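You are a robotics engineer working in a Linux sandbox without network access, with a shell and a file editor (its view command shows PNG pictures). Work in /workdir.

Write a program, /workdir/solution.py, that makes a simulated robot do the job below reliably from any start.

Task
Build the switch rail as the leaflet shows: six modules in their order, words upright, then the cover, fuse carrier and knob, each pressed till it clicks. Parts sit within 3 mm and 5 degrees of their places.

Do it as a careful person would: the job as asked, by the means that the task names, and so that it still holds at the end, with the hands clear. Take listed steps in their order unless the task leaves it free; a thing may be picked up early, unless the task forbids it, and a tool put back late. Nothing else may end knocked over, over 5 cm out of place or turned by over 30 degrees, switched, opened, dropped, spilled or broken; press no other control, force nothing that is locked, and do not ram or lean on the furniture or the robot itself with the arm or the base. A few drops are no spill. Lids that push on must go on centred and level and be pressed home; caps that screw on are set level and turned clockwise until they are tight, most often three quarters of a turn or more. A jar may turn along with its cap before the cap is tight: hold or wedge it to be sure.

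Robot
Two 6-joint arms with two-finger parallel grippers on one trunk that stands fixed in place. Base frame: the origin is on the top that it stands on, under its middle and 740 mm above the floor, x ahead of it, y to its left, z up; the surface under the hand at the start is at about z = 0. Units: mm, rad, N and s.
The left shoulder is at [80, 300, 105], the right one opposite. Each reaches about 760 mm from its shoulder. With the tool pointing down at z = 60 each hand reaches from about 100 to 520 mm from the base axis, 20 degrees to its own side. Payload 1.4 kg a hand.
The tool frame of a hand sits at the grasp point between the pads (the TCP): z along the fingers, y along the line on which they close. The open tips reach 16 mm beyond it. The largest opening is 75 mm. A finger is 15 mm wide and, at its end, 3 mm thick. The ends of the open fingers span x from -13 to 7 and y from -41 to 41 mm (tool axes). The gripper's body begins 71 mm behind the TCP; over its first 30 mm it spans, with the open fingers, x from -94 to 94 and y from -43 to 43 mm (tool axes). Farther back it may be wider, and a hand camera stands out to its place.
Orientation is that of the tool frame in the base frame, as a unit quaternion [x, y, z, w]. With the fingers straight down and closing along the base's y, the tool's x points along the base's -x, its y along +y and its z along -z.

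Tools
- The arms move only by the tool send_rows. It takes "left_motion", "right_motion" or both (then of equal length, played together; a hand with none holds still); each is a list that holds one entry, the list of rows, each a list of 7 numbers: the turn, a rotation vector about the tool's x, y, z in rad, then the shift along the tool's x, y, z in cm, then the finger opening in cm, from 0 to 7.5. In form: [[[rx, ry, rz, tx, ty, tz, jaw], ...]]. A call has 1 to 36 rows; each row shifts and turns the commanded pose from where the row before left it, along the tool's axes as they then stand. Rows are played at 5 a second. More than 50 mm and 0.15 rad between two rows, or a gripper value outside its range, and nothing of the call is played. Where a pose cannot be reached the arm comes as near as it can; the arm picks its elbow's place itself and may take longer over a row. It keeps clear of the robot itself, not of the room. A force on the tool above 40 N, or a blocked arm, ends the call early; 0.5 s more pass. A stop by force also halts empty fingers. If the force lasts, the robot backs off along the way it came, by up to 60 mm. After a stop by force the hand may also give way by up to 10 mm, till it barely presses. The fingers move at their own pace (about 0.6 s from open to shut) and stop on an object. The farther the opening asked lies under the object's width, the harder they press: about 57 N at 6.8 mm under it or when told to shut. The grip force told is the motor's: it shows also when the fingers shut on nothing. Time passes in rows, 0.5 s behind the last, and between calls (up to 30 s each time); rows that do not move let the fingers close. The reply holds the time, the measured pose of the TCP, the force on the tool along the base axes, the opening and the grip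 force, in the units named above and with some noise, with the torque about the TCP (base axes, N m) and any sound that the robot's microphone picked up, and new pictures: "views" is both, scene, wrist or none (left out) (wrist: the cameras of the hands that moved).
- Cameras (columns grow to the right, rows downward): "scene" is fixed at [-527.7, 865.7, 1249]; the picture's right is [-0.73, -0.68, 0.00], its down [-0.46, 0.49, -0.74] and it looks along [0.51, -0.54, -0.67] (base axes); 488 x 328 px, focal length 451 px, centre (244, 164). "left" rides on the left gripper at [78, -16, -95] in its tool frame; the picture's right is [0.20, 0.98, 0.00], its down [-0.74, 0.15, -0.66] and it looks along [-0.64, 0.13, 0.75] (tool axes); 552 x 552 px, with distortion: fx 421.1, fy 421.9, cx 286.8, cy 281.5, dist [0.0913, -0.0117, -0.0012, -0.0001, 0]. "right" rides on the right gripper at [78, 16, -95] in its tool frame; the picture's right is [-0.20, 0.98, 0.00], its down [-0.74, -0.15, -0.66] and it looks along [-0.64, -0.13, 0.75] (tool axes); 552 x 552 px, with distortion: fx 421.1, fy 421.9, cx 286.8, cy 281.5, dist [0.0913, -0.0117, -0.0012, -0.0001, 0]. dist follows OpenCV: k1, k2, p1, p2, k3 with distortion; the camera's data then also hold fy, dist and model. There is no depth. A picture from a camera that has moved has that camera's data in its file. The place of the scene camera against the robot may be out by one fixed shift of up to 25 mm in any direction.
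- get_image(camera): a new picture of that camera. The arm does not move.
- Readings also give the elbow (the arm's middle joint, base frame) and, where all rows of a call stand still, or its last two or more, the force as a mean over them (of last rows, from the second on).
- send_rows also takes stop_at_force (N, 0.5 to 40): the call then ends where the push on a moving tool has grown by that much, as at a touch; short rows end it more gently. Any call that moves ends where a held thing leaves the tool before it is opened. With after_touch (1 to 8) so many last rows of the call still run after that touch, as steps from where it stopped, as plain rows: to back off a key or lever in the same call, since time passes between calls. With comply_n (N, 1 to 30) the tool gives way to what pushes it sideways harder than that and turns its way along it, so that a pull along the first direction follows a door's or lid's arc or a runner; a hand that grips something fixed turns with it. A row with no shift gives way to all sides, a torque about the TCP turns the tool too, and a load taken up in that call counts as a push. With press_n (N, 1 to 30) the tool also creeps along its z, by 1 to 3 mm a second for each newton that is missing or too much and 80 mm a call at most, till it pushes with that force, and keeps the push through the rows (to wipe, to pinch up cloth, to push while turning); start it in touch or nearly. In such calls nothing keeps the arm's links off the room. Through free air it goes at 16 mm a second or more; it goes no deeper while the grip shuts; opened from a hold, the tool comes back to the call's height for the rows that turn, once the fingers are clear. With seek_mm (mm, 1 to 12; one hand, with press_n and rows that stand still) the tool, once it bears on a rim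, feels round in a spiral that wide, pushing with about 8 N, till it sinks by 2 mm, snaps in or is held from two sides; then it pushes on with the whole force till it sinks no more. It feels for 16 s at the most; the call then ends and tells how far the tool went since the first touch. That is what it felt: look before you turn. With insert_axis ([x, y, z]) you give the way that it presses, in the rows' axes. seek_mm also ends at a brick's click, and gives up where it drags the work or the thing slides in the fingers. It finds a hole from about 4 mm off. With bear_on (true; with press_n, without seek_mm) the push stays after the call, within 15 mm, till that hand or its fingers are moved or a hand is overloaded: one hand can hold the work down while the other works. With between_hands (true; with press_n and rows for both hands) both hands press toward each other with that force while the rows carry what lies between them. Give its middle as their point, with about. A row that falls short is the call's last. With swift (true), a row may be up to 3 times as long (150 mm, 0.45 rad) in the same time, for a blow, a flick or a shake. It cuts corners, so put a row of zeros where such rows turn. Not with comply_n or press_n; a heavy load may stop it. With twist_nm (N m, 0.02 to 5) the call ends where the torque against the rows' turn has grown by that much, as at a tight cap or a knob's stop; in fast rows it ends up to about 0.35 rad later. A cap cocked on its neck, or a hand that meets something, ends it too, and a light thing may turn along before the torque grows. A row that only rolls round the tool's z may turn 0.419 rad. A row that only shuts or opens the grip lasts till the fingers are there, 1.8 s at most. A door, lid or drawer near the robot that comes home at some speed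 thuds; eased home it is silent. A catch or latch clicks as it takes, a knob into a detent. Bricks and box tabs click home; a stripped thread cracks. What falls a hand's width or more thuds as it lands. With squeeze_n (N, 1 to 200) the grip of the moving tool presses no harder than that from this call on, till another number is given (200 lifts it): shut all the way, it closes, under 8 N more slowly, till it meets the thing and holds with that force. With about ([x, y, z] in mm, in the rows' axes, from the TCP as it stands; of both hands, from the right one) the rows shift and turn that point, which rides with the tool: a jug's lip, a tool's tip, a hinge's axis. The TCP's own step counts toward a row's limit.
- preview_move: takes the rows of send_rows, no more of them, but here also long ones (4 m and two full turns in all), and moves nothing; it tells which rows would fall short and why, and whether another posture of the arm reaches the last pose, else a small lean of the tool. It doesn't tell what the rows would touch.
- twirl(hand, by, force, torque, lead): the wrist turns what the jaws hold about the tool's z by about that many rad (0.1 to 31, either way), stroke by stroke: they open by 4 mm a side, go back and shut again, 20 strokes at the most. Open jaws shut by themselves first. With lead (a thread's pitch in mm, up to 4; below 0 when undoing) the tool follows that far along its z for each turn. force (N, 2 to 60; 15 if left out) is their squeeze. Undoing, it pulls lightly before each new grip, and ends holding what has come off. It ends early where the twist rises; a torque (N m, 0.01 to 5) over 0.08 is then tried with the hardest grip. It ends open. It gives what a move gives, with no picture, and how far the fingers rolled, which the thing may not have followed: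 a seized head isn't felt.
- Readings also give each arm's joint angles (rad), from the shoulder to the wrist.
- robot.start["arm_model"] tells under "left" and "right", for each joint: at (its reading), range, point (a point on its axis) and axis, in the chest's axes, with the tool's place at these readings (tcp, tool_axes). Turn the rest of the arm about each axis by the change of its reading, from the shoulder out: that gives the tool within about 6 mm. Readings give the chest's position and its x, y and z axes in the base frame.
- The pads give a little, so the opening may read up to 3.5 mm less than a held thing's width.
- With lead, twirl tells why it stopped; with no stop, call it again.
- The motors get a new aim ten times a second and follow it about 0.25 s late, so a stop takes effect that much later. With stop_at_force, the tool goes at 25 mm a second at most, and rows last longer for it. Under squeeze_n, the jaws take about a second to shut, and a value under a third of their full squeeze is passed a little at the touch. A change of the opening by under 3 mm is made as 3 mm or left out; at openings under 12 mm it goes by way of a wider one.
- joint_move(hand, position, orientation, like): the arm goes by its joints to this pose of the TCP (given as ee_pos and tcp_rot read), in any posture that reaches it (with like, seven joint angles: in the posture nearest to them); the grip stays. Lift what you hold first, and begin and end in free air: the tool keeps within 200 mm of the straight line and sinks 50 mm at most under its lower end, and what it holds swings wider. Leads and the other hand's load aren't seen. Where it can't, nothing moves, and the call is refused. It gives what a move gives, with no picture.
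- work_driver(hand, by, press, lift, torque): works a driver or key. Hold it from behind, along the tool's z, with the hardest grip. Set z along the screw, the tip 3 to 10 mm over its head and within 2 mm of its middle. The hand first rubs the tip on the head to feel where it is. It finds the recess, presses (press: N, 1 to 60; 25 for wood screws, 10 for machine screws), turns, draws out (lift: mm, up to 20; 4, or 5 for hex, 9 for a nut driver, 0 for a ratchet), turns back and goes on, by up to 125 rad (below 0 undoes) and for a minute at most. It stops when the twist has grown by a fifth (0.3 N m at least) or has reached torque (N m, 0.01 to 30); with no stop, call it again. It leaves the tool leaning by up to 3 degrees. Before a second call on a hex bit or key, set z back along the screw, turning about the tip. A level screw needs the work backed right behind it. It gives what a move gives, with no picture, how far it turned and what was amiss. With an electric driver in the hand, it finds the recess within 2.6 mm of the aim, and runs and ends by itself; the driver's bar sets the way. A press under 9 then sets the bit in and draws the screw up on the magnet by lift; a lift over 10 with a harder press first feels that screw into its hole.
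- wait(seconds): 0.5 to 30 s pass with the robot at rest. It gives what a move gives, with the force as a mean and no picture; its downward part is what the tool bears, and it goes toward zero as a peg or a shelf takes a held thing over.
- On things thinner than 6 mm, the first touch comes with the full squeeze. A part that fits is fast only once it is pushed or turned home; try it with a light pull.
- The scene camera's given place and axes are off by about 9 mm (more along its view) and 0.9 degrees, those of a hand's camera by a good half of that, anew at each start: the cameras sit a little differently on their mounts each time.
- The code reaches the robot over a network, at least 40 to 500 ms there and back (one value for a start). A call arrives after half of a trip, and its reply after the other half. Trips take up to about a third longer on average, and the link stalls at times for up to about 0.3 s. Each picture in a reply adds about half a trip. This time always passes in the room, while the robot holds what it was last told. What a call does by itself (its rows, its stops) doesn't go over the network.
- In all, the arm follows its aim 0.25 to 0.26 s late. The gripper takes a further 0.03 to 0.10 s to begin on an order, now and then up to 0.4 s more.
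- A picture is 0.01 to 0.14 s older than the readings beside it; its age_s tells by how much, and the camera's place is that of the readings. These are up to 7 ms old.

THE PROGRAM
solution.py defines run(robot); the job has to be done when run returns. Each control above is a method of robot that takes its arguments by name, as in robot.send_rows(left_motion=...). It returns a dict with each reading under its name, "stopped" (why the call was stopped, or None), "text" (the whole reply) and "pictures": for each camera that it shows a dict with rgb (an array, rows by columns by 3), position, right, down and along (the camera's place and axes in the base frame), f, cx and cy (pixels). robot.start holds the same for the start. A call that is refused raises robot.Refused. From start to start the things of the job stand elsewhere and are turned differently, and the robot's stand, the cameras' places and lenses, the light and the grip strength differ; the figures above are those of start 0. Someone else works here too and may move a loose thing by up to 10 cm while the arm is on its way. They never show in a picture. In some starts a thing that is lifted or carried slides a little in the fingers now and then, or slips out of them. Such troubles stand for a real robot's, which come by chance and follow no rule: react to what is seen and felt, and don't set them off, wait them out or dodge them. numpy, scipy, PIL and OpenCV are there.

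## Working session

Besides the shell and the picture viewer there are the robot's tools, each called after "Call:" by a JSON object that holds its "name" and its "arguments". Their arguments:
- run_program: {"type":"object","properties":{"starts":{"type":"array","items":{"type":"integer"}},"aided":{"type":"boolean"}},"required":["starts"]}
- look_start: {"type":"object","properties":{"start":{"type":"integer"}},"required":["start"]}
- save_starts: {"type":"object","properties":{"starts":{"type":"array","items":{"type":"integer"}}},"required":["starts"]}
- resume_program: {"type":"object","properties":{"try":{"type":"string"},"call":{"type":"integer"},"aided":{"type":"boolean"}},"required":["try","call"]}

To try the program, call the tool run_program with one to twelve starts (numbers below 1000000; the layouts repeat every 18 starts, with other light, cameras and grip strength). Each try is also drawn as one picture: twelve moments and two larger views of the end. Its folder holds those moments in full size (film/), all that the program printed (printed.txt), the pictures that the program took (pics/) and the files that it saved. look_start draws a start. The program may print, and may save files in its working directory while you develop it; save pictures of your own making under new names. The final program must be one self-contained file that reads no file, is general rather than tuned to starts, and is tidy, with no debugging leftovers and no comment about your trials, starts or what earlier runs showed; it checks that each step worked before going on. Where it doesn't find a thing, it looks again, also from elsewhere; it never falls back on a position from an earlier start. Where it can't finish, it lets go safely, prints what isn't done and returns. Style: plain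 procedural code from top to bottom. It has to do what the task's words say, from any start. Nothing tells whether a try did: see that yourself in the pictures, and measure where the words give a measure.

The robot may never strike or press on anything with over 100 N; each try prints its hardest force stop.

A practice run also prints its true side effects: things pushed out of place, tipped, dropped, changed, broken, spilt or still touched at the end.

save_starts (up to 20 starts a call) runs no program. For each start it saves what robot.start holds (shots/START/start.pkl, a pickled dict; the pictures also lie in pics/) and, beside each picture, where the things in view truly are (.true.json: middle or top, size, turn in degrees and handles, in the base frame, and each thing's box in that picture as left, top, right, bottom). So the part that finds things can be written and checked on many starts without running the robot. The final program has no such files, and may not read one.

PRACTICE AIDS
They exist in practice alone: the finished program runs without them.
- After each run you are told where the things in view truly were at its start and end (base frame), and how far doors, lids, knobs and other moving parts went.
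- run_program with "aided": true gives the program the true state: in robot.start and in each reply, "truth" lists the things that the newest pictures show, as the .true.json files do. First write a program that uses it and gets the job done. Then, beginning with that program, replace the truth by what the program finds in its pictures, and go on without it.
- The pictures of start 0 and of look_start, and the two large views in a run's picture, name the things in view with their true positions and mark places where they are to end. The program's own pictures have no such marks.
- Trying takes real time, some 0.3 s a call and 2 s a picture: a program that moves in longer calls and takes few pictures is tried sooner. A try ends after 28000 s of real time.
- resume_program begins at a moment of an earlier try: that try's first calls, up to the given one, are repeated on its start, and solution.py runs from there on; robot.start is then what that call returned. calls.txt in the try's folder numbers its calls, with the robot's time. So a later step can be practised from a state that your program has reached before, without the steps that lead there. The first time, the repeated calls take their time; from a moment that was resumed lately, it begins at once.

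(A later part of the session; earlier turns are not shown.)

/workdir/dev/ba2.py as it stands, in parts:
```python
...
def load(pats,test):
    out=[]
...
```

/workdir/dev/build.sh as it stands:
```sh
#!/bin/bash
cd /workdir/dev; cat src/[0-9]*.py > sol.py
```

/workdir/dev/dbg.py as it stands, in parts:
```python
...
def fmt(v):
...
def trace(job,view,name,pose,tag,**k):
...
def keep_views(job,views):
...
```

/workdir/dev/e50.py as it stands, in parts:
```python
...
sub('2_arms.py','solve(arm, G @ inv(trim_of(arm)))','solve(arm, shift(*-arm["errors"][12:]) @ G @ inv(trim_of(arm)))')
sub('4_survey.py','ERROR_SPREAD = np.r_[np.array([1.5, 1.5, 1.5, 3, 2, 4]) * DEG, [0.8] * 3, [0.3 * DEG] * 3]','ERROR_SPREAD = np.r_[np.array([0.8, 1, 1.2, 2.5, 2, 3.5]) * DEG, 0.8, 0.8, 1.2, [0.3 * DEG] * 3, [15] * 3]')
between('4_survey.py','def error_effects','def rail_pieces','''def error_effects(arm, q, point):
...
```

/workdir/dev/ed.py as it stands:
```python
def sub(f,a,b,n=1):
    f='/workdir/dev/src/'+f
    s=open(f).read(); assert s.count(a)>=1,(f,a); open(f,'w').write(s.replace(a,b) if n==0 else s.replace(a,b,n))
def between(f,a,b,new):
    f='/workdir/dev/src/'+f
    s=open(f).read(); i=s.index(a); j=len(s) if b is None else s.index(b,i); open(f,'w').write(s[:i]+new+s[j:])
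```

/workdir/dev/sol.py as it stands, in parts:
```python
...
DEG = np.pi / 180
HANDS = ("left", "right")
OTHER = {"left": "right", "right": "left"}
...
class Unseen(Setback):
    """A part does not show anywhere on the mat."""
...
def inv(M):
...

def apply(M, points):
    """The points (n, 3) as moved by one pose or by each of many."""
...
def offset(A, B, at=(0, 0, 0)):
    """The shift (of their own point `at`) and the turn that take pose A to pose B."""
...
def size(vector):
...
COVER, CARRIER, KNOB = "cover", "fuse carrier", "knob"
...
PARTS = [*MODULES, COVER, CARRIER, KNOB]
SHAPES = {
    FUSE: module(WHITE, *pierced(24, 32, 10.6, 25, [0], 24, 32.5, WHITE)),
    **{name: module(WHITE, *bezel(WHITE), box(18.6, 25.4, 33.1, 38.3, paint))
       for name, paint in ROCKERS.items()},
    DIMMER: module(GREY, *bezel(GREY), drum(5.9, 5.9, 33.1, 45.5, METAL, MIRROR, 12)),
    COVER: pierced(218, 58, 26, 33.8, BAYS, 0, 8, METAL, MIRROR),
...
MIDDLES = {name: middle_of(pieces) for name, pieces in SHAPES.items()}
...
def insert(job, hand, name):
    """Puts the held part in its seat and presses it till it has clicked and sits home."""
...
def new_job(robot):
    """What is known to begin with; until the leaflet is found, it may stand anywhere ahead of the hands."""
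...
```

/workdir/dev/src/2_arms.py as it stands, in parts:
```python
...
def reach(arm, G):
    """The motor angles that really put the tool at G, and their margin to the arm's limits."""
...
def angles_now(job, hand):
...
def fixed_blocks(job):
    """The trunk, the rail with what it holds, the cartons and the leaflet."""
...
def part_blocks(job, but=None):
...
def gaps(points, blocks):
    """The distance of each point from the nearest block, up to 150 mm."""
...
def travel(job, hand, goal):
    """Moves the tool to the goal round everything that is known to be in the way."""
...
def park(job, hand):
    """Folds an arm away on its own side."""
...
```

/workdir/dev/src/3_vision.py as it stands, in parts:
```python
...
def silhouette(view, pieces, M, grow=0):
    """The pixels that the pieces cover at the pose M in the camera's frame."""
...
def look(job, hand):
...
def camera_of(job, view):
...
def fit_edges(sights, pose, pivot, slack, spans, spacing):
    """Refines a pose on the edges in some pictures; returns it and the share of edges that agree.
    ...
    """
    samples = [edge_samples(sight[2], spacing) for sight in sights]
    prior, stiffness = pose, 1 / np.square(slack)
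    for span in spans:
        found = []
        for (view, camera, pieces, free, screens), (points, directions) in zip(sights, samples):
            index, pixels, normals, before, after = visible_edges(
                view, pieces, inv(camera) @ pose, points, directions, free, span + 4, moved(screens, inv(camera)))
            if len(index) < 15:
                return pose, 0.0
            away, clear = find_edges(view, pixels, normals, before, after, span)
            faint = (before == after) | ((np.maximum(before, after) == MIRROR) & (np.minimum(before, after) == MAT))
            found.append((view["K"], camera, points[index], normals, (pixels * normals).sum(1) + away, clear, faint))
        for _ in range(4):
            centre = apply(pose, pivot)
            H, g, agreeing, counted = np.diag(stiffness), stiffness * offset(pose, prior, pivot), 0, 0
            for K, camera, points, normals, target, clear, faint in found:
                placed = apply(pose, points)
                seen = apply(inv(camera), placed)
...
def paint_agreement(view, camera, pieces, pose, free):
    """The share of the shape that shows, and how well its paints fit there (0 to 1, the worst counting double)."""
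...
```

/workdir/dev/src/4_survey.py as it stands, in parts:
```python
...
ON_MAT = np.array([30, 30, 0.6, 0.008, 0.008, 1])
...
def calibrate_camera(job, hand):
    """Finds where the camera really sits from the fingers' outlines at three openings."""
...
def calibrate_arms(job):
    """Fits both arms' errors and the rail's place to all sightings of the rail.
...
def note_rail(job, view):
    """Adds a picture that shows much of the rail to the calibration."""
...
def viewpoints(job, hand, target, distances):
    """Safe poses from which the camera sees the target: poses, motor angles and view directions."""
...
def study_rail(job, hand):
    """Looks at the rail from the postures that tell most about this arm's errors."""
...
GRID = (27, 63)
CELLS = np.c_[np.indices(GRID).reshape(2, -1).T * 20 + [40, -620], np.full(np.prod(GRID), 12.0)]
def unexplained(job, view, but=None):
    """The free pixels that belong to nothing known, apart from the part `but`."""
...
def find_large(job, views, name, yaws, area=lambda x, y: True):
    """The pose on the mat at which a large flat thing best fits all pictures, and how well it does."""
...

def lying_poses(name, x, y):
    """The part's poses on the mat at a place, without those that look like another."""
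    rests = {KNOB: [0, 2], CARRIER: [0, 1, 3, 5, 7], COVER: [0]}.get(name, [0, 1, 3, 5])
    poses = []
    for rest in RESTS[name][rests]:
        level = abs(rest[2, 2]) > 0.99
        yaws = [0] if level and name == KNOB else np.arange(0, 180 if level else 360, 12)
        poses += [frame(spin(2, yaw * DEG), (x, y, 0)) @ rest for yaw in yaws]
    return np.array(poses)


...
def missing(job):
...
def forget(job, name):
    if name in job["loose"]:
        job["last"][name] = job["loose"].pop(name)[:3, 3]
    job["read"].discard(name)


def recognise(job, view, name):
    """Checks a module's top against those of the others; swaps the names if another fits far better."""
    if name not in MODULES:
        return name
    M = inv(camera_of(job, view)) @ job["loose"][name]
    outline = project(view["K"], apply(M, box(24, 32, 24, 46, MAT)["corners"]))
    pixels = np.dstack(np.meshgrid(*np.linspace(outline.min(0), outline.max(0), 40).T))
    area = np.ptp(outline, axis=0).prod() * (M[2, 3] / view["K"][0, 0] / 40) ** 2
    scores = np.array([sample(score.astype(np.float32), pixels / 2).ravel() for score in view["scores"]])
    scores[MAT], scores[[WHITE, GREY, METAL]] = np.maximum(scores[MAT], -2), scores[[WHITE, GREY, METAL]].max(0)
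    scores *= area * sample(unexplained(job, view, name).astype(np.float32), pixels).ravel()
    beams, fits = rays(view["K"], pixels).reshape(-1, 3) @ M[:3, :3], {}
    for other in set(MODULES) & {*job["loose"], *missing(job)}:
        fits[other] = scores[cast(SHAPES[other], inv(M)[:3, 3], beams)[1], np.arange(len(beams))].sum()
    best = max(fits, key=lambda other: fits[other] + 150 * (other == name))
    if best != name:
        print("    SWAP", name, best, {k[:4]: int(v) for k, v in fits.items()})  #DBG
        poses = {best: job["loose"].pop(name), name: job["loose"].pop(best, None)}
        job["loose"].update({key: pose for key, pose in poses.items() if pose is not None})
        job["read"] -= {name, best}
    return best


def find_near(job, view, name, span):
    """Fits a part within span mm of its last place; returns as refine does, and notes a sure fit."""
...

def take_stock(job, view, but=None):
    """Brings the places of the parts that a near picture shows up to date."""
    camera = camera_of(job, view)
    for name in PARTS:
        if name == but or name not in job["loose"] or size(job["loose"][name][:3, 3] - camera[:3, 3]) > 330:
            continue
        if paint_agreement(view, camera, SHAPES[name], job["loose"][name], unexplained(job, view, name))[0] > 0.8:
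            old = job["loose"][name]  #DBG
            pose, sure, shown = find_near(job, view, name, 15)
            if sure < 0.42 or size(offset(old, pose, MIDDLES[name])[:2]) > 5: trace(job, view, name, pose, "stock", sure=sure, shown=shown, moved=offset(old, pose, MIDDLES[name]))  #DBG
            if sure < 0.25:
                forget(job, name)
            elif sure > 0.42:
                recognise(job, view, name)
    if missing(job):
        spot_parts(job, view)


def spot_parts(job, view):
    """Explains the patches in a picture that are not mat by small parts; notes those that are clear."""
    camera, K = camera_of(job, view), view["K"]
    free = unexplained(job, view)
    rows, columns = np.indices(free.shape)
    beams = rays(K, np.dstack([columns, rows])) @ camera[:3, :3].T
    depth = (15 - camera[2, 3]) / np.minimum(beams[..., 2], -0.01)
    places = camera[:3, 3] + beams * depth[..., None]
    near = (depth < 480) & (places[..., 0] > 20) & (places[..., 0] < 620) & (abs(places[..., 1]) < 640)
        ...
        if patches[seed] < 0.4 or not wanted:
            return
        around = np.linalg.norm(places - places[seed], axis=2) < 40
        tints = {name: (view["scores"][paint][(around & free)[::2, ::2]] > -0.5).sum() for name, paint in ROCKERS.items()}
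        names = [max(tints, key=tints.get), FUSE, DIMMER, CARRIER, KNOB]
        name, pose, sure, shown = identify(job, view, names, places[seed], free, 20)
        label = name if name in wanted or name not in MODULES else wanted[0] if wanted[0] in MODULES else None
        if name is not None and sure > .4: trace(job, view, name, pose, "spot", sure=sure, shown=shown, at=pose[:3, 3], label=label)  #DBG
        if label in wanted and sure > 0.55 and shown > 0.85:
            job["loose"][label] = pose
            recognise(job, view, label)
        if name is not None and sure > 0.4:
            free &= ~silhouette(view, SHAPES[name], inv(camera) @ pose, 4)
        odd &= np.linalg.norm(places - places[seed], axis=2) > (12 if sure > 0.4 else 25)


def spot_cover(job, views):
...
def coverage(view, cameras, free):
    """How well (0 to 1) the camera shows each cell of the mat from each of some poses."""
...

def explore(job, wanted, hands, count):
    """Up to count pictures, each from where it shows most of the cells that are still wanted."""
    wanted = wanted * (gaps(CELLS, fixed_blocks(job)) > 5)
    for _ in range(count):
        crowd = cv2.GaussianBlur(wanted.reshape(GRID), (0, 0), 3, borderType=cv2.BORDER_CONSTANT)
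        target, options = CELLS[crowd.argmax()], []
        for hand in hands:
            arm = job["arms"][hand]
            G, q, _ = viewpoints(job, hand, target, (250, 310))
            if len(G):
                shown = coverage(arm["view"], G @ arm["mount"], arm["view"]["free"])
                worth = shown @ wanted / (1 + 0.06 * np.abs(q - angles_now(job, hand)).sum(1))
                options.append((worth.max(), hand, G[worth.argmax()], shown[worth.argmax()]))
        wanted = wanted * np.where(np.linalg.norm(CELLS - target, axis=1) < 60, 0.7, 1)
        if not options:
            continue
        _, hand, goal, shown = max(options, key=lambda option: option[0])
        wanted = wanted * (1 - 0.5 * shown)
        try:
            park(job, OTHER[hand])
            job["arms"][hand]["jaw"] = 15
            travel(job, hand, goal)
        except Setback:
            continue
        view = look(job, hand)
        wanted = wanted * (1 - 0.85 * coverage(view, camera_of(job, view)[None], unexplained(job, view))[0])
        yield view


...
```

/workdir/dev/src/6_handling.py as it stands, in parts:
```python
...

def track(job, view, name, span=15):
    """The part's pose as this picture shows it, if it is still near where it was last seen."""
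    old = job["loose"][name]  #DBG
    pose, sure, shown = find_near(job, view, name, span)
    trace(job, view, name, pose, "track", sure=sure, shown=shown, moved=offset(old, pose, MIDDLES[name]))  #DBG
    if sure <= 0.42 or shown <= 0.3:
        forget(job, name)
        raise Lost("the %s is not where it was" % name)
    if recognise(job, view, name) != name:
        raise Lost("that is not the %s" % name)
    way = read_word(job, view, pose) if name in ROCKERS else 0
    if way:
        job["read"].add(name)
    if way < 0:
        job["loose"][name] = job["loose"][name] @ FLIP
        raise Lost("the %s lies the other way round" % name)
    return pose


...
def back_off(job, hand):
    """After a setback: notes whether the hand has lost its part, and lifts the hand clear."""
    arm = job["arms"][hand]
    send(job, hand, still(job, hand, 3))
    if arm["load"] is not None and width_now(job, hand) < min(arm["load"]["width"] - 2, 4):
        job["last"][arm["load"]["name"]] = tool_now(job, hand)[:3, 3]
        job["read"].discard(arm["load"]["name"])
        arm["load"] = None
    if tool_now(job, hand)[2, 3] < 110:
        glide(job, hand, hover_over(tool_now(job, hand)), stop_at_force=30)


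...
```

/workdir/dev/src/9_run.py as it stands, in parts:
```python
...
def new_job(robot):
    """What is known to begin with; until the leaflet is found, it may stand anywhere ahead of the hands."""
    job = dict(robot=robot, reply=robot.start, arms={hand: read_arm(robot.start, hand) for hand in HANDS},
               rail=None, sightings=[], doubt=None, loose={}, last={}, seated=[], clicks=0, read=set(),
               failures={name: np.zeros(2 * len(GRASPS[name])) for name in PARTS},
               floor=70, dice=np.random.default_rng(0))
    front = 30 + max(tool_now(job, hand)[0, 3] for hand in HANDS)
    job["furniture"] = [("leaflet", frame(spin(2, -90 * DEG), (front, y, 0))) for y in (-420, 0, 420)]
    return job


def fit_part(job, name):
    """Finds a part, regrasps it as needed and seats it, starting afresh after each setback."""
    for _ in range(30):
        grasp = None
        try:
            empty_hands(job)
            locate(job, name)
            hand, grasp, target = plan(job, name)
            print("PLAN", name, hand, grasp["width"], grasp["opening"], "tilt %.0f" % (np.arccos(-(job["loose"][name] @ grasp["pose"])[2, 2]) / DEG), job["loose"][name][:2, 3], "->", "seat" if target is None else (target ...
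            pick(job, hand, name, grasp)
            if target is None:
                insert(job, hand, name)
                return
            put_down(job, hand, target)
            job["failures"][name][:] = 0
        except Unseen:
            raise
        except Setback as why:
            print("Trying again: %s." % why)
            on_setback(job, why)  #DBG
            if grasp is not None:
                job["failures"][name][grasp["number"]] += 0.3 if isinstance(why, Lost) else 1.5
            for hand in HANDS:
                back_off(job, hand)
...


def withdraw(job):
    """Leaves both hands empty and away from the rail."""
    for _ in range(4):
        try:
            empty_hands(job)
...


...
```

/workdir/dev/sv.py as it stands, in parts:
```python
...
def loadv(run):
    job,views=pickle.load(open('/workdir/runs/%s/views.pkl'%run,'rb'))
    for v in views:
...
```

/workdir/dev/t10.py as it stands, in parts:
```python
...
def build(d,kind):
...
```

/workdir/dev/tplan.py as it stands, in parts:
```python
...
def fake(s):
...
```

```bash
cd /workdir/dev; cat > e51.py <<'E'
from ed import *
F='4_survey.py'
sub(F,'''def lying_poses(''','''def refine_large(job, views, name, pose):
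    """Fits the edges of a large thing on the mat to the pictures that show most of it."""
    sights = []
    for view in views:
        camera, free = camera_of(job, view), unexplained(job, view, name)
        shown = (silhouette(view, SHAPES[name], inv(camera) @ pose) & free).mean()
        sights += [(shown, (view, camera, SHAPES[name], free, ()))] * int(shown > 0.02)
    sights = [sight for _, sight in sorted(sights, key=lambda item: -item[0])[:6]]
    return fit_edges(sights, pose, MIDDLES[name], ON_MAT, (30, 22, 16, 12, 8), 6)[0]


def lying_poses(''')
sub('3_vision.py','''            if len(index) < 15:
                return pose, 0.0
''','''            if len(index) < 15:
                continue
''')
sub('3_vision.py','''        for _ in range(4):
            centre''','''        if not found:
            return pose, 0.0
        for _ in range(4):
            centre''')
sub(F,'''    job["read"].discard(name)
''','''    job["read"].discard(name)
    job["sure"].discard(name)
''')
between(F,'def take_stock','def spot_parts','''def take_stock(job, view, but=None):
    """Brings the places of the parts that a near picture shows up to date, and looks for missing ones."""
    camera = camera_of(job, view)
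    for name in PARTS:
        if name == but or name not in job["loose"] or size(job["loose"][name][:3, 3] - camera[:3, 3]) > 330:
            continue
        shown = paint_agreement(view, camera, SHAPES[name], job["loose"][name], unexplained(job, view, name))[0]
        if shown > (0.6 if name == COVER else 0.8):
            old = job["loose"][name]  #DBG
            pose, sure, shown = find_near(job, view, name, 20)
            if sure < 0.6 or name not in job["sure"] or size(offset(old, pose, MIDDLES[name])[:2]) > 5: trace(job, view, name, pose, "stock", sure=sure, shown=shown, moved=offset(old, pose, MIDDLES[name]))  #DBG
            if sure < 0.3:
                forget(job, name)
            elif sure > 0.55:
                job["sure"].add(recognise(job, view, name))
    if missing(job):
        spot_parts(job, view)


''')
sub(F,'''        job["read"] -= {name, best}
''','''        job["read"] -= {name, best}
        job["sure"] -= {name, best}
''')
sub(F,'''        if label in wanted and sure > 0.55 and shown > 0.85:
''','''        if label in wanted and sure > 0.55 and shown > 0.85 and \\
                gaps(apply(pose, MIDDLES[name]), part_blocks(job) + fixed_blocks(job)[:-3]) > 3:
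''')
between(F,'def explore',None,'''def explore(job, wanted, hands=HANDS):
    """A picture (or None) from where it shows most of the wanted cells; these then count for less."""
    wanted *= gaps(CELLS, fixed_blocks(job)) > 0
    crowd = cv2.GaussianBlur(wanted.reshape(GRID), (0, 0), 3, borderType=cv2.BORDER_CONSTANT)
    target, options = CELLS[crowd.argmax()], []
    for hand in hands:
        arm = job["arms"][hand]
        G, q, _ = viewpoints(job, hand, target, (230, 300))
        if len(G):
            shown = coverage(arm["view"], G @ arm["mount"], arm["view"]["free"])
            worth = shown @ wanted / (1 + 0.06 * np.abs(q - angles_now(job, hand)).sum(1))
            worth *= job["dice"].uniform(0.9, 1, len(G))
            options.append((worth.max(), hand, G[worth.argmax()], shown[worth.argmax()]))
    wanted[np.linalg.norm(CELLS - target, axis=1) < 60] *= 0.7
    if not options:
        return None
    _, hand, goal, shown = max(options, key=lambda option: option[0])
    wanted *= 1 - 0.5 * shown
    try:
        park(job, OTHER[hand])
        job["arms"][hand]["jaw"] = 15
        travel(job, hand, goal)
    except Setback as why:
        print("    EXPLORE", why)  #DBG
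        return None
    view = look(job, hand)
    wanted *= 1 - 0.85 * coverage(view, camera_of(job, view)[None], unexplained(job, view))[0]
    return view


def in_reach(job):
    """How likely each cell of the mat is to hold a part: near the rail and within the arms' reach."""
    stretch = np.min([np.linalg.norm(CELLS - arm["points"][0], axis=1) for arm in job["arms"].values()], axis=0)
    middle = 0 if job["rail"] is None else job["rail"][1, 3]
    return np.clip((560 - stretch) / 80, 0, 1) * np.clip((560 - abs(CELLS[:, 1] - middle)) / 150, 0.05, 1)


def cells_round(place, spread):
    return np.exp(-np.square(CELLS - place)[:, :2].sum(1) / spread ** 2)


def locate(job, names, views=()):
    """Looks round until these parts have been found, and then seen again close by.

    It looks first round where they were last, and where the given views leave gaps.
    """
    wanted = in_reach(job) + sum(300 * cells_round(job["last"][name], 90) for name in names if name in job["last"])
    for view in views:
        wanted *= 1 - 0.9 * coverage(view, camera_of(job, view)[None], unexplained(job, view))[0]
    recent, looks = [], dict.fromkeys(names, 0)
    for _ in range(30 + 2 * len(names)):
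        doubtful = [name for name in names if name in job["loose"] and name not in job["sure"]]
        if doubtful:
            name = doubtful[0]
            looks[name] += 1
            if looks[name] % 4 == 0:
                forget(job, name)
                continue
            view = explore(job, sum(cells_round(job["loose"][other][:3, 3], 25) * (1 if other == name else 0.3)
                                    for other in doubtful))
        elif set(names) & set(missing(job)):
            view = explore(job, wanted)
        else:
            return
        if view is not None:
            recent = [*recent[-2:], view]
            take_stock(job, view)
            if COVER in missing(job):
                spot_cover(job, recent)
    raise Unseen("not in sight: %s" % ", ".join(name for name in names if name not in job["sure"]))


def find_rail(job):
    """Looks over the mat with both hands and calibrates them on the rail; returns the pictures."""
    views = []
    for hand in HANDS:
        wanted = in_reach(job) * (CELLS[:, 1] * job["arms"][hand]["points"][0, 1] >= 0)
        views += filter(None, (explore(job, wanted, [hand]) for _ in range(6)))
    job["rail"], fit = find_large(job, views, "rail", np.arange(-130, -49, 4) * DEG,
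                                  lambda x, y: (abs(x - 290) < 170) & (abs(y) < 300))
    print("    rail fit %.2f" % fit, job["rail"][:2, 3])  #DBG
    calibrate_arms(job)
    for view in views:
        note_rail(job, view)
    for hand in HANDS[::-1]:
        views += study_rail(job, hand)
    return views


def survey(job):
    """Calibrates cameras and arms, and finds the rail, the things to keep clear of and the parts."""
    for hand in HANDS:
        calibrate_camera(job, hand)
    try:
        views = find_rail(job)
    except Setback:
        job["rail"], job["sightings"] = None, []
        views = find_rail(job)
    keep_views(job, views)  #DBG
    job["furniture"], job["floor"] = [], 35
    x, y = job["rail"][:2, 3]
    for name, area in (("leaflet", lambda xs, ys: xs > x), ("carton", lambda xs, ys: ys > y + 250),
                       ("carton", lambda xs, ys: ys < y - 250)):
        pose, fit = find_large(job, views, name, np.arange(-110, -69, 2) * DEG, area)
        print("    %s fit %.2f" % (name, fit), pose[:2, 3], np.arctan2(pose[1, 0], pose[0, 0]) / DEG)  #DBG
        if fit > 0.1:
            job["furniture"].append((name, refine_large(job, views, name, pose)))
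    spot_cover(job, views)
    for view in views:
        spot_parts(job, view)
    locate(job, PARTS, views)
''')
sub('9_run.py','read=set(),','read=set(),\n               sure=set(),')
sub('9_run.py','locate(job, name)','locate(job, [name])')
sub('6_handling.py','''        job["read"].discard(arm["load"]["name"])
''','''        forget(job, arm["load"]["name"])
''')
sub('6_handling.py','def track(job, view, name, span=15)','def track(job, view, name, span=20)')
E
python3 e51.py; ./build.sh
cat > t48.py <<'E'
from sv import *
import sys
for run in sys.argv[1:]:
    job,views=loadv(run); T=fake(int(run.split('start')[1])%18)
    for a in job['arms'].values(): a['errors']=np.r_[a['errors'],0,0,0][:15]
    S.calibrate_arms(job); job['furniture']=[]; job['sure']=set(); x,y=job['rail'][:2,3]
    for (name, area),t in zip((("leaflet", lambda xs, ys: xs > x), ("carton", lambda xs, ys: ys > y + 250),("carton", lambda xs, ys: ys < y - 250)),[T['furniture'][i][1] for i in (2,0,1)]):
        t0=time.time(); pose,fit=S.find_large(job,views,name,np.arange(-110,-69,2)*S.DEG,area); t1=time.time()
        p2=S.refine_large(job,views,name,pose); job['furniture'].append((name,p2))
        print(run,name,'%.2f'%fit,fmt(S.offset(t,pose)),fmt(S.offset(t,p2)),'%.1f %.1f'%(t1-t0,time.time()-t1))
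E
python3 t48.py 024_start4 024_start0
```

```text
024_start4 leaflet 0.34 [-3.5 10.0 0.0 0.0 0.0 0.0] [-1.1 2.5 6.8 -0.4 3.3 -0.7] 4.9 0.2
024_start4 carton 0.33 [-15.0 -10.0 0.0 0.0 0.0 -6.0] [-3.9 4.3 -2.6 0.1 -0.6 -1.0] 1.3 0.1
024_start4 carton 0.38 [-15.0 33.0 0.0 0.0 0.0 2.0] [-16.9 22.7 2.8 0.3 0.7 -3.6] 1.2 0.1
024_start0 leaflet 0.34 [-3.6 -5.6 0.0 0.0 0.0 2.0] [2.7 -1.3 3.7 0.0 3.0 0.2] 5.7 0.3
024_start0 carton 0.39 [-17.0 -2.0 0.0 0.0 0.0 -2.0] [-4.4 3.2 -3.2 0.5 -0.7 -1.1] 1.5 0.3
024_start0 carton 0.14 [-23.0 35.0 0.0 0.0 0.0 10.0] [-26.4 -6.2 -0.5 -1.0 -0.0 0.0] 1.7 0.2
```

```bash
cd /workdir/dev; python3 - <<'E'
from ed import *
sub('4_survey.py','ON_MAT, (30, 22, 16, 12, 8), 6)[0]','ON_MAT * [1, 1, 0.01, 0.01, 0.01, 0.1],\n                     (60, 45, 32, 22, 16, 12, 8), 6)[0]')
E
./build.sh; python3 t48.py 024_start4 024_start0; python3 - <<'E'
import re
s=open('/workdir/dev/sv.py').read()
s=s.replace("job,views=pickle.load(open('/workdir/runs/%s/views.pkl'%run,'rb'))","job,views=pickle.load(open('/workdir/runs/%s/views.pkl'%run,'rb')); job.setdefault('sure',set())\n    for a in job['arms'].values(): a['errors']=np.r_[a['errors'],0,0,0][:15]")
open('/workdir/dev/sv.py','w').write(s)
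E
python3 sv.py 024_start0 0 12 >/dev/null
```

```text
024_start4 leaflet 0.34 [-3.5 10.0 0.0 0.0 0.0 0.0] [3.7 2.8 0.0 -0.0 0.0 -0.9] 4.7 0.3
024_start4 carton 0.33 [-15.0 -10.0 0.0 0.0 0.0 -6.0] [-1.7 3.3 -0.0 0.0 -0.0 -0.6] 1.3 0.2
024_start4 carton 0.38 [-15.0 33.0 0.0 0.0 0.0 2.0] [-10.6 1.4 -0.0 -0.0 0.0 1.2] 1.3 0.2
024_start0 leaflet 0.34 [-3.6 -5.6 0.0 0.0 0.0 2.0] [5.4 -0.8 0.0 -0.0 0.0 0.1] 6.0 0.3
024_start0 carton 0.39 [-17.0 -2.0 0.0 0.0 0.0 -2.0] [-6.6 1.1 -0.0 -0.0 -0.0 -1.3] 1.9 0.3
024_start0 carton 0.14 [-23.0 35.0 0.0 0.0 0.0 10.0] [-1.7 -3.9 -0.0 -0.0 -0.0 0.1] 1.8 0.2
```

```bash
cd /workdir/dev; cat > build.sh <<'E'
#!/bin/bash
# build.sh -> dev/sol.py (with debug lines) and dev/final.py (without)
cd /workdir/dev
for f in src/[0-9]*.py; do cat $f; echo; echo; done | python3 -c "
import sys,re
s=re.sub(r'\n{4,}','\n\n\n',sys.stdin.read()).rstrip()+'\n'
open('sol.py','w').write(s)
open('final.py','w').write(''.join(l for l in s.splitlines(True) if not l.rstrip().endswith('#DBG')))
"
python3 -c "import ast;ast.parse(open('/workdir/dev/sol.py').read());ast.parse(open('/workdir/dev/final.py').read())"
E
./build.sh
cat >> dbg.py <<'E'
def compare(job):
    from tplan import fake
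    T=fake(int(os.getcwd().split('start')[-1])%18)
    print('== rail',fmt(S.offset(T['rail'],job['rail'])),'sightings',[sum(s['hand']==h for s in job['sightings']) for h in S.HANDS])
    for n,M in job['furniture']:
        print('== ',n,fmt(min((S.offset(t,M) for k,t in T['furniture'] if k==n),key=S.size)[[0,1,5]]*[1,1,57]),end='')
    print()
    for n in S.PARTS:
        if n not in job['loose']: print('== MISSING',n); continue
        if n not in T['loose']: print('== no truth',n,job['loose'][n][:3,3]); continue
        d=S.offset(T['loose'][n],job['loose'][n],S.MIDDLES[n]); up=job['loose'][n][2,2]-T['loose'][n][2,2]
        if S.size(d[:3])>6 or abs(up)>.2: print('== ',n,fmt(d),'up %.2f'%up)
_cp=checkpoint
def checkpoint(job,name):
    _cp(job,name)
    if name=='survey': compare(job)
S.checkpoint=checkpoint
E
cat > /workdir/solution.py <<'E'
import sys,os; sys.path.insert(0,'/workdir/dev'); os.environ['KEEPV']='1'
from dbg import *
def run(robot):
    job=S.new_job(robot)
    try: S.survey(job)
    except S.Setback as e: print('FAIL',e)
    checkpoint(job,'survey')
E
```

```text
(no output)
```

Call:
{"name": "run_program", "arguments": {"starts": [18,19,21,23]}}

```text
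start 18: the program ran to its end; ended at 282 s after 94 calls; force stops 0; side effects: none; picture: runs/025_start18/film.png
truly, at the start (base frame, mm): white fuse module middle [456.0, -266.0, 17.0], turned 50.0 degrees; red oven module middle [450.0, -163.0, 14.0], turned 17.0 degrees; blue fridge module middle [260.0, 226.0, 14.0], turned 5.0 degrees; green washer module middle [211.0, -106.0, 14.0], turned -11.0 degrees; yellow hood module middle [244.0, 155.0, 14.0], turned -127.0 degrees; grey dimmer module middle [376.0, 211.0, 14.0], turned 47.0 degrees; switch rail cover middle [379.0, 11.0, 4.0], turned -92.0 degrees; black fuse carrier middle [465.0, -365.0, 10.0], turned 142.0 degrees; dimmer knob middle [204.0, -45.0, 9.0], turned 8.0 degrees; rail housing carton middle [515.0, 360.0, 30.0], turned -92.0 degrees; switch rail leaflet middle [613.0, -86.0, 133.0], turned -88.0 degrees; rail module carton middle [515.0, -640.0, 30.0], turned -88.0 degrees
truly, at the end (base frame, mm): white fuse module middle [456.0, -266.0, 17.0], turned 50.0 degrees; red oven module middle [450.0, -163.0, 14.0], turned 17.0 degrees; blue fridge module middle [260.0, 226.0, 14.0], turned 5.0 degrees; green washer module middle [211.0, -106.0, 14.0], turned -11.0 degrees; yellow hood module middle [244.0, 155.0, 14.0], turned -127.0 degrees; grey dimmer module middle [376.0, 211.0, 14.0], turned 47.0 degrees; switch rail cover middle [379.0, 11.0, 4.0], turned -92.0 degrees; black fuse carrier middle [465.0, -365.0, 10.0], turned 142.0 degrees; dimmer knob middle [204.0, -45.0, 9.0], turned 8.0 degrees; rail housing carton middle [515.0, 360.0, 30.0], turned -92.0 degrees; rail module carton middle [515.0, -640.0, 30.0], turned -88.0 degrees; switch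 rail leaflet middle [613.0, -86.0, 133.0], turned -88.0 degrees
3 t153 l blue f spot sure=0.73 shown=0.70 at=[275.9 227.3 10.4] label=blue fridge module
  4 t153 l blue f spot sure=0.69 shown=0.95 at=[272.8 230.6 10.1] label=blue fridge module
  5 t153 l knob spot sure=0.68 shown=1.00 at=[201.5 -46.1 -0.6] label=knob
  6 t153 l green  spot sure=0.69 shown=0.28 at=[224.6 -110.3 10.7] label=green washer module
  7 t153 l grey d spot sure=0.44 shown=1.00 at=[366.8 226.5 0.2] label=grey dimmer module
  8 t153 l red ov spot sure=0.82 shown=0.64 at=[460.5 -152.3 10.3] label=red oven module
  9 t153 r green  spot sure=0.75 shown=0.88 at=[232.3 -108.7 10.9] label=green washer module
 10 t153 r red ov spot sure=0.73 shown=0.46 at=[469.4 -158.9 10.8] label=red oven module
 11 t153 r white  spot sure=0.91 shown=0.76 at=[455.7 -267.4 0.1] label=white fuse module
 12 t153 r fuse c spot sure=0.89 shown=1.00 at=[463.8 -365.7 -0.3] label=fuse carrier
 13 t153 r white  spot sure=0.88 shown=1.00 at=[455.3 -268.3 0.2] label=white fuse module
 14 t153 r red ov spot sure=0.72 shown=0.42 at=[468.4 -165.1 11.1] label=red oven module
 15 t153 r red ov spot sure=0.85 shown=0.17 at=[470.8 -162.8 10.9] label=red oven module
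 16 t153 l red ov spot sure=0.81 shown=1.00 at=[468.3 -158.6 10.1] label=red oven module
 17 t196 r white  stock sure=0.93 shown=1.00 moved=[1.8 -0.6 -0.3 0.1 0.3 0.5]
 18 t196 r red ov stock sure=0.87 shown=1.00 moved=[1.3 -2.4 1.4 -0.2 1.2 0.1]
 19 t196 r fuse c stock sure=0.92 shown=1.00 moved=[4.5 -2.7 -2.9 0.4 -0.1 0.3]
 20 t207 l blue f stock sure=0.81 shown=1.00 moved=[3.3 -0.9 -0.9 0.0 1.0 -0.1]
 21 t207 l yellow stock sure=0.91 shown=1.00 moved=[0.3 2.0 -1.9 0.6 0.2 -0.1]
 22 t212 l green  stock sure=0.85 shown=1.00 moved=[-1.8 -1.7 0.7 -0.2 0.8 -0.1]
 23 t212 l knob stock sure=0.92 shown=1.00 moved=[9.0 -3.8 -9.2 0.2 0.1 5.0]
 24 t215 l cover stock sure=0.91 shown=1.00 moved=[-1.5 1.6 -5.2 0.0 0.8 -2.7]
 25 t222 l knob spot sure=0.60 shown=0.58 at=[389.5 217.0 0.0] label=knob
 26 t255 r knob stock sure=0.92 shown=1.00 moved=[-6.0 12.7 -11.6 -1.0 0.2 5.0]
 27 t278 l grey d spot sure=0.87 shown=1.00 at=[389.8 230.8 10.2] label=grey dimmer module
 28 t282 l blue f stock sure=0.74 shown=1.00 moved=[1.9 5.1 -2.1 0.0 0.6 0.6]
 29 t282 l grey d stock sure=0.71 shown=1.00 moved=[-2.2 -1.6 -3.0 0.1 0.3 -0.6]
checkpoint survey t 281.5 cpu 99 wall 328
== rail [2.5 0.0 0.0 0.0 0.0 -0.6] sightings [4, 5]
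==  leaflet [5.9 -1.9 -0.3]==  carton [12.6 -3.8 -1.4]==  carton [-1.3 -3.1 1.0]
==  knob [0.5 7.7 -0.6 0.6 0.7 2.0] up -0.00

start 19: the program ran to its end; ended at 234 s after 77 calls; force stops 0; side effects: none; picture: runs/025_start19/film.png
truly, at the start (base frame, mm): white fuse module middle [200.0, -219.0, 17.0], turned -67.0 degrees; red oven module middle [339.0, -268.0, 14.0], turned 97.0 degrees; blue fridge module middle [378.0, 190.0, 14.0], turned -49.0 degrees; green washer module middle [271.0, -337.0, 14.0], turned -115.0 degrees; yellow hood module middle [319.0, 55.0, 14.0], turned -169.0 degrees; grey dimmer module middle [187.0, 20.0, 14.0], turned -99.0 degrees; switch rail cover middle [343.0, -113.0, 4.0], turned -86.0 degrees; black fuse carrier middle [159.0, -64.0, 10.0], turned 84.0 degrees; dimmer knob middle [240.0, 182.0, 9.0], turned -106.0 degrees; rail module carton middle [465.0, -490.0, 30.0], turned -88.0 degrees; switch rail leaflet middle [551.0, -121.0, 133.0], turned -97.0 degrees; rail housing carton middle [465.0, 510.0, 30.0], turned -92.0 degrees
truly, at the end (base frame, mm): white fuse module middle [200.0, -219.0, 17.0], turned -67.0 degrees; red oven module middle [339.0, -268.0, 14.0], turned 97.0 degrees; blue fridge module middle [378.0, 190.0, 14.0], turned -49.0 degrees; green washer module middle [271.0, -337.0, 14.0], turned -115.0 degrees; yellow hood module middle [319.0, 55.0, 14.0], turned -169.0 degrees; grey dimmer module middle [187.0, 20.0, 14.0], turned -99.0 degrees; switch rail cover middle [343.0, -113.0, 4.0], turned -86.0 degrees; black fuse carrier middle [159.0, -64.0, 10.0], turned 84.0 degrees; dimmer knob middle [240.0, 182.0, 9.0], turned -106.0 degrees; rail housing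 carton middle [465.0, 510.0, 30.0], turned -92.0 degrees; switch rail leaflet middle [551.0, -121.0, 133.0], turned -97.0 degrees; rail module carton middle [465.0, -490.0, 30.0], turned -88.0 degrees
    rail fit 0.18 [255.  13.]
    leaflet fit 0.39 [ 450. -116.] -96.0
    carton fit 0.50 [441. 493.] -98.0
    carton fit 0.37 [ 408. -491.] -88.0
    cover fit 0.59 [ 345. -113.]
  1 t163 l blue f spot sure=0.88 shown=1.00 at=[390.3 174.6 10.4] label=blue fridge module
  2 t163 l knob spot sure=0.44 shown=0.70 at=[313.3 64.6 0.0] label=knob
  3 t163 l knob spot sure=0.75 shown=1.00 at=[239.2 182.1 -0.4] label=knob
  4 t163 l grey d spot sure=0.71 shown=1.00 at=[183.5 -3.1 10.8] label=grey dimmer module
  5 t163 l fuse c spot sure=0.76 shown=0.73 at=[160.2 -68.8 19.1] label=fuse carrier
  6 t163 r white  spot sure=0.61 shown=1.00 at=[201.0 -220.0 0.0] label=white fuse module
  7 t163 r red ov spot sure=0.78 shown=0.70 at=[336.5 -250.3 11.0] label=red oven module
  8 t163 r green  spot sure=0.88 shown=0.62 at=[263.6 -355.9 10.6] label=green washer module
  9 t163 r green  spot sure=0.85 shown=1.00 at=[262.8 -357.6 10.2] label=green washer module
 10 t163 r red ov spot sure=0.83 shown=1.00 at=[335.8 -252.4 10.6] label=red oven module
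 11 t163 r fuse c spot sure=0.95 shown=1.00 at=[159.7 -65.0 -0.2] label=fuse carrier
 12 t163 r yellow spot sure=0.88 shown=1.00 at=[300.7 51.1 11.5] label=yellow hood module
 13 t196 l white  stock sure=0.65 shown=1.00 moved=[1.8 -0.4 2.5 -0.3 -0.0 -0.0]
 14 t196 l fuse c stock sure=0.98 shown=1.00 moved=[1.5 -1.4 1.3 0.3 0.1 -0.1]
 15 t206 r red ov stock sure=0.87 shown=1.00 moved=[0.3 0.4 0.1 -0.2 -0.1 -0.1]
 16 t206 r green  stock sure=0.91 shown=1.00 moved=[0.7 0.3 -1.4 0.3 -0.3 0.0]
 17 t214 l blue f stock sure=0.82 shown=1.00 moved=[0.6 1.3 1.2 0.3 0.2 -0.3]
 18 t217 l yellow stock sure=0.74 shown=1.00 moved=[0.5 0.2 0.7 -0.1 -0.4 -0.2]
 19 t217 l knob stock sure=0.88 shown=0.95 moved=[0.6 0.8 -5.3 -0.1 -0.3 5.0]
 20 t222 l grey d stock sure=0.67 shown=0.96 moved=[0.7 -0.5 1.8 -0.1 -0.2 -0.5]
 21 t234 r cover stock sure=0.95 shown=1.00 moved=[-1.6 0.2 -1.4 0.6 0.4 1.0]
checkpoint survey t 233.5 cpu 55 wall 236
== rail [1.3 -0.8 0.0 0.0 0.0 0.1] sightings [5, 5]
==  leaflet [5.2 -2.9 -0.3]==  carton [-2.1 1.7 0.9]==  carton [-48.6 -32.1 4.3]
== no truth white fuse module [ 202.79 -220.4     0.03]

start 21: the program ran to its end; ended at 223 s after 74 calls; force stops 0; side effects: none; picture: runs/025_start21/film.png
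truly, at the start (base frame, mm): white fuse module middle [381.0, -259.0, 17.0], turned 132.0 degrees; red oven module middle [354.0, -131.0, 14.0], turned 130.0 degrees; blue fridge module middle [405.0, 213.0, 14.0], turned -147.0 degrees; green washer module middle [190.0, 131.0, 14.0], turned -170.0 degrees; yellow hood module middle [248.0, 247.0, 14.0], turned -103.0 degrees; grey dimmer module middle [279.0, 419.0, 14.0], turned 75.0 degrees; switch rail cover middle [438.0, 51.0, 4.0], turned 97.0 degrees; black fuse carrier middle [205.0, 56.0, 10.0], turned 42.0 degrees; dimmer knob middle [200.0, 362.0, 9.0], turned -27.0 degrees; rail module carton middle [515.0, -440.0, 30.0], turned -88.0 degrees; rail housing carton middle [515.0, 560.0, 30.0], turned -92.0 degrees; switch rail leaflet middle [624.0, 60.0, 133.0], turned -90.0 degrees
truly, at the end (base frame, mm): white fuse module middle [381.0, -259.0, 17.0], turned 132.0 degrees; red oven module middle [354.0, -131.0, 14.0], turned 130.0 degrees; blue fridge module middle [405.0, 213.0, 14.0], turned -147.0 degrees; green washer module middle [190.0, 131.0, 14.0], turned -170.0 degrees; yellow hood module middle [248.0, 247.0, 14.0], turned -103.0 degrees; grey dimmer module middle [279.0, 419.0, 14.0], turned 75.0 degrees; switch rail cover middle [438.0, 51.0, 4.0], turned 97.0 degrees; black fuse carrier middle [205.0, 56.0, 10.0], turned 42.0 degrees; dimmer knob middle [200.0, 362.0, 9.0], turned -27.0 degrees; rail module carton middle [515.0, -440.0, 30.0], turned -88.0 degrees; rail housing carton middle [515.0, 560.0, 30.0], turned -92.0 degrees
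    rail fit 0.35 [300.  58.]
    leaflet fit 0.37 [522.  61.] -90.0
    carton fit 0.09 [489. 514.] -110.0
    carton fit 0.23 [ 477. -395.] -70.0
    cover fit 0.57 [441.  52.]
  1 t155 l green  spot sure=0.69 shown=1.00 at=[173.3 127.8 10.9] label=green washer module
  2 t155 l blue f spot sure=0.57 shown=1.00 at=[389.3 202.8 10.8] label=blue fridge module
  3 t155 l yellow spot sure=0.73 shown=0.51 at=[244.4 227.5 11.4] label=yellow hood module
  4 t155 l grey d spot sure=0.72 shown=1.00 at=[283.7 441.2 10.5] label=grey dimmer module
  5 t155 l knob spot sure=0.76 shown=1.00 at=[200.6 362.6 -0.2] label=knob
  6 t155 l fuse c spot sure=0.82 shown=1.00 at=[206.8 53.7 0.0] label=fuse carrier
  7 t155 l knob spot sure=0.55 shown=0.98 at=[391.3 -118.2 13.6] label=knob
  8 t155 l yellow spot sure=0.78 shown=1.00 at=[245.3 228.7 10.8] label=yellow hood module
  9 t155 r red ov spot sure=0.85 shown=1.00 at=[337.4 -114.5 10.7] label=red oven module
 10 t155 r white  spot sure=0.90 shown=0.72 at=[378.6 -257.7 -0.4] label=white fuse module
 11 t155 r white  spot sure=0.93 shown=0.75 at=[382.5 -256.9 -0.1] label=white fuse module
 12 t155 r knob spot sure=0.47 shown=0.96 at=[358.1 -476.1 0.0] label=knob
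 13 t155 l white  spot sure=0.96 shown=0.82 at=[388.1 -258.3 0.2] label=white fuse module
 14 t189 l red ov stock sure=0.57 shown=1.00 moved=[7.9 -2.8 2.2 -0.7 -1.1 0.2]
 15 t189 l white  spot sure=0.95 shown=1.00 at=[387.4 -262.1 1.0] label=white fuse module
 16 t201 r white  stock sure=0.84 shown=1.00 moved=[-8.9 0.8 -2.6 -0.4 0.8 -0.9]
 17 t215 l blue f stock sure=0.82 shown=1.00 moved=[3.2 0.7 -0.6 0.4 -0.2 -0.4]
 18 t215 l yellow stock sure=0.86 shown=0.93 moved=[2.1 0.3 -1.2 0.9 -0.1 -0.3]
 19 t215 l cover stock sure=0.96 shown=0.91 moved=[0.7 -0.8 -2.0 -0.5 -0.3 0.8]
 20 t218 l green  stock sure=0.86 shown=1.00 moved=[1.4 -0.7 -0.0 -0.2 -0.4 0.2]
 21 t218 l fuse c stock sure=0.94 shown=1.00 moved=[0.7 -0.1 -2.0 -0.5 0.1 -0.0]
 22 t223 l grey d stock sure=0.70 shown=1.00 moved=[-0.3 1.7 0.7 0.2 0.0 -0.2]
 23 t223 l knob stock sure=0.77 shown=1.00 moved=[-1.1 1.6 -1.3 -0.1 -0.2 -5.0]
checkpoint survey t 223.0 cpu 60 wall 238
== rail [3.1 0.7 0.0 0.0 0.0 0.2] sightings [6, 4]
==  leaflet [8.9 1.9 0.2]==  carton [23.2 5.6 1.1]
== no truth red oven module [ 345.25 -117.39   10.68]

start 23: the program ran to its end; ended at 729 s after 186 calls; force stops 0; side effects: none; picture: runs/025_start23/film.png
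truly, at the start (base frame, mm): white fuse module middle [407.0, -464.0, 17.0], turned 103.0 degrees; blue fridge module middle [342.0, 129.0, 14.0], turned -7.0 degrees; green washer module middle [390.0, -341.0, 14.0], turned -117.0 degrees; yellow hood module middle [192.0, -174.0, 14.0], turned -47.0 degrees; grey dimmer module middle [95.0, 89.0, 14.0], turned -52.0 degrees; switch rail cover middle [429.0, -84.0, 4.0], turned 78.0 degrees; black fuse carrier middle [279.0, -312.0, 10.0], turned 8.0 degrees; dimmer knob middle [212.0, -56.0, 9.0], turned 98.0 degrees; rail housing carton middle [515.0, 360.0, 30.0], turned -92.0 degrees; switch rail leaflet middle [603.0, -236.0, 133.0], turned -88.0 degrees; rail module carton middle [515.0, -640.0, 30.0], turned -88.0 degrees
truly, at the end (base frame, mm): white fuse module middle [407.0, -464.0, 17.0], turned 103.0 degrees; green washer module middle [390.0, -341.0, 14.0], turned -117.0 degrees; yellow hood module middle [192.0, -174.0, 14.0], turned -47.0 degrees; grey dimmer module middle [95.0, 89.0, 14.0], turned -52.0 degrees; switch rail cover middle [429.0, -84.0, 4.0], turned 78.0 degrees; black fuse carrier middle [279.0, -312.0, 10.0], turned 8.0 degrees; dimmer knob middle [212.0, -56.0, 9.0], turned 98.0 degrees; switch rail leaflet middle [603.0, -236.0, 133.0], turned -88.0 degrees; rail module carton middle [515.0, -640.0, 30.0], turned -88.0 degrees; rail housing carton middle [515.0, 360.0, 30.0], turned -92.0 degrees
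0.9 -0.9]
 22 t223 l knob stock sure=0.93 shown=1.00 moved=[-1.7 2.0 -13.7 0.4 -0.5 0.0]
 23 t223 l red ov spot sure=0.82 shown=1.00 at=[143.9 -467.1 10.9] label=red oven module
 24 t238 r red ov stock sure=0.72 shown=1.00 moved=[-2.9 2.4 1.4 0.5 -0.3 -0.3]
 25 t250 l cover stock sure=0.92 shown=1.00 moved=[-1.0 -1.1 -3.1 0.1 0.2 0.0]
 26 t261 r fuse c stock sure=0.87 shown=1.00 moved=[-0.5 -1.5 -2.8 -0.1 0.3 -0.2]
 27 t275 r white  spot sure=0.41 shown=1.00 at=[523.0 -384.2 0.0] label=grey dimmer module
 28 t335 r green  stock sure=0.71 shown=1.00 moved=[-2.8 5.5 -0.3 0.2 -0.1 -0.0]
 29 t344 r white  spot sure=0.41 shown=0.98 at=[542.7 -257.8 10.6] label=grey dimmer module
 30 t381 r green  stock sure=0.69 shown=1.00 moved=[2.7 -5.0 2.3 0.3 -0.4 0.1]
 31 t381 r knob spot sure=0.43 shown=1.00 at=[319.8 -613.6 13.7] label=knob
 32 t381 r white  spot sure=0.43 shown=0.32 at=[550.4 -431.3 10.9] label=grey dimmer module
 33 t381 r fuse c spot sure=0.54 shown=0.68 at=[324.3 -652.9 13.5] label=fuse carrier
 34 t419 l grey d spot sure=0.79 shown=0.42 at=[109.6 67.6 10.9] label=grey dimmer module
 35 t445 l white  spot sure=0.43 shown=1.00 at=[520.3 -38.6 -0.0] label=grey dimmer module
    EXPLORE no clear way for the right hand
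 36 t566 l knob stock sure=0.91 shown=1.00 moved=[4.0 -6.4 -10.9 0.4 0.4 -5.0]
 37 t566 l grey d spot sure=0.80 shown=0.32 at=[107.4 69.3 10.8] label=grey dimmer module
 38 t580 r white  stock sure=0.56 shown=1.00 moved=[-1.6 -1.1 0.4 0.0 0.0 -0.4]
 39 t580 r fuse c stock sure=0.92 shown=1.00 moved=[3.7 -4.2 -1.2 0.4 0.2 -0.4]
    SHORT ['right hand out of reach, approached as far as the arm can: row 3 (row 3: the arm would meet the other arm; short by 23.0 mm and 0.052 rad)'] [ 1.45  0.74  0.63  1.41  1.5  -0.33]
    EXPLORE the right hand did not get there (it fell short)
 40 t623 r white  spot sure=0.52 shown=0.34 at=[317.8 -630.9 11.0] label=grey dimmer module
 41 t658 r knob stock sure=0.83 shown=1.00 moved=[-5.7 7.6 -6.8 -0.3 0.1 -0.0]
 42 t668 r white  spot sure=0.42 shown=1.00 at=[144.1 529.8 20.0] label=grey dimmer module
 43 t688 l white  spot sure=0.51 shown=0.24 at=[586.2 513.1 10.9] label=grey dimmer module
FAIL not in sight: grey dimmer module
checkpoint survey t 728.9 cpu 212 wall 675
== rail [2.5 -1.5 0.0 0.0 0.0 -0.2] sightings [4, 4]
==  leaflet [29.2 -22.9 7.6]==  carton [-2.3 7.5 0.9]
==  red oven module [0.5 -8.3 0.2 0.1 -0.0 0.1] up 0.00
== MISSING grey dimmer module
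== no truth fuse carrier [ 281.45 -317.75   -0.31]
```

```bash
cd /workdir/dev; cat >> dbg.py <<'E'
import builtins
def _log(*a,**k):
    with open('log.txt','a') as f: builtins.print(*a,**k,file=f)
    if a and isinstance(a[0],str) and a[0].startswith(('==','Giving','Not fit','All nine','FAIL')): builtins.print(*a,**k)
print=S.print=_log
E
sed -i 's/^from dbg import \*$/from dbg import *\nfrom builtins import print/' sv.py tplan.py
cat > t49.py <<'E'
from sv import *
from builtins import print
ims=[]
for run,which in (('025_start19',1),('025_start23',2),('025_start21',1)):
    job,views=loadv(run); T=fake(int(run.split('start')[1])%18); J=pickle.load(open('/workdir/runs/%s/survey.pkl'%run,'rb'))
    n,M=T['furniture'][which]; F=min((F for k,F in J['furniture'] if k==n),key=lambda F:S.size(S.offset(F,M)))
    vs=sorted(views,key=lambda v:-(S.silhouette(v,S.SHAPES[n],S.inv(S.camera_of(job,v))@M)&v['free']).sum())[:5]
    for v in vs:
        im=v['rgb'].copy(); cam=S.camera_of(job,v)
        for P,c in ((M,(0,255,255)),(F,(255,0,255))):
            m=S.silhouette(v,S.SHAPES[n],S.inv(cam)@P).astype(np.uint8); cv2.drawContours(im,cv2.findContours(m,cv2.RETR_LIST,cv2.CHAIN_APPROX_NONE)[0],-1,c,2)
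        ims.append(cv2.resize(im[::-1,::-1,::-1],None,fx=.5,fy=.5,interpolation=cv2.INTER_AREA))
cv2.imwrite('v/a.png',np.vstack([np.hstack(ims[i:i+5]) for i in range(0,len(ims),5)]))
E
python3 t49.py
```

```text
(no output)
```

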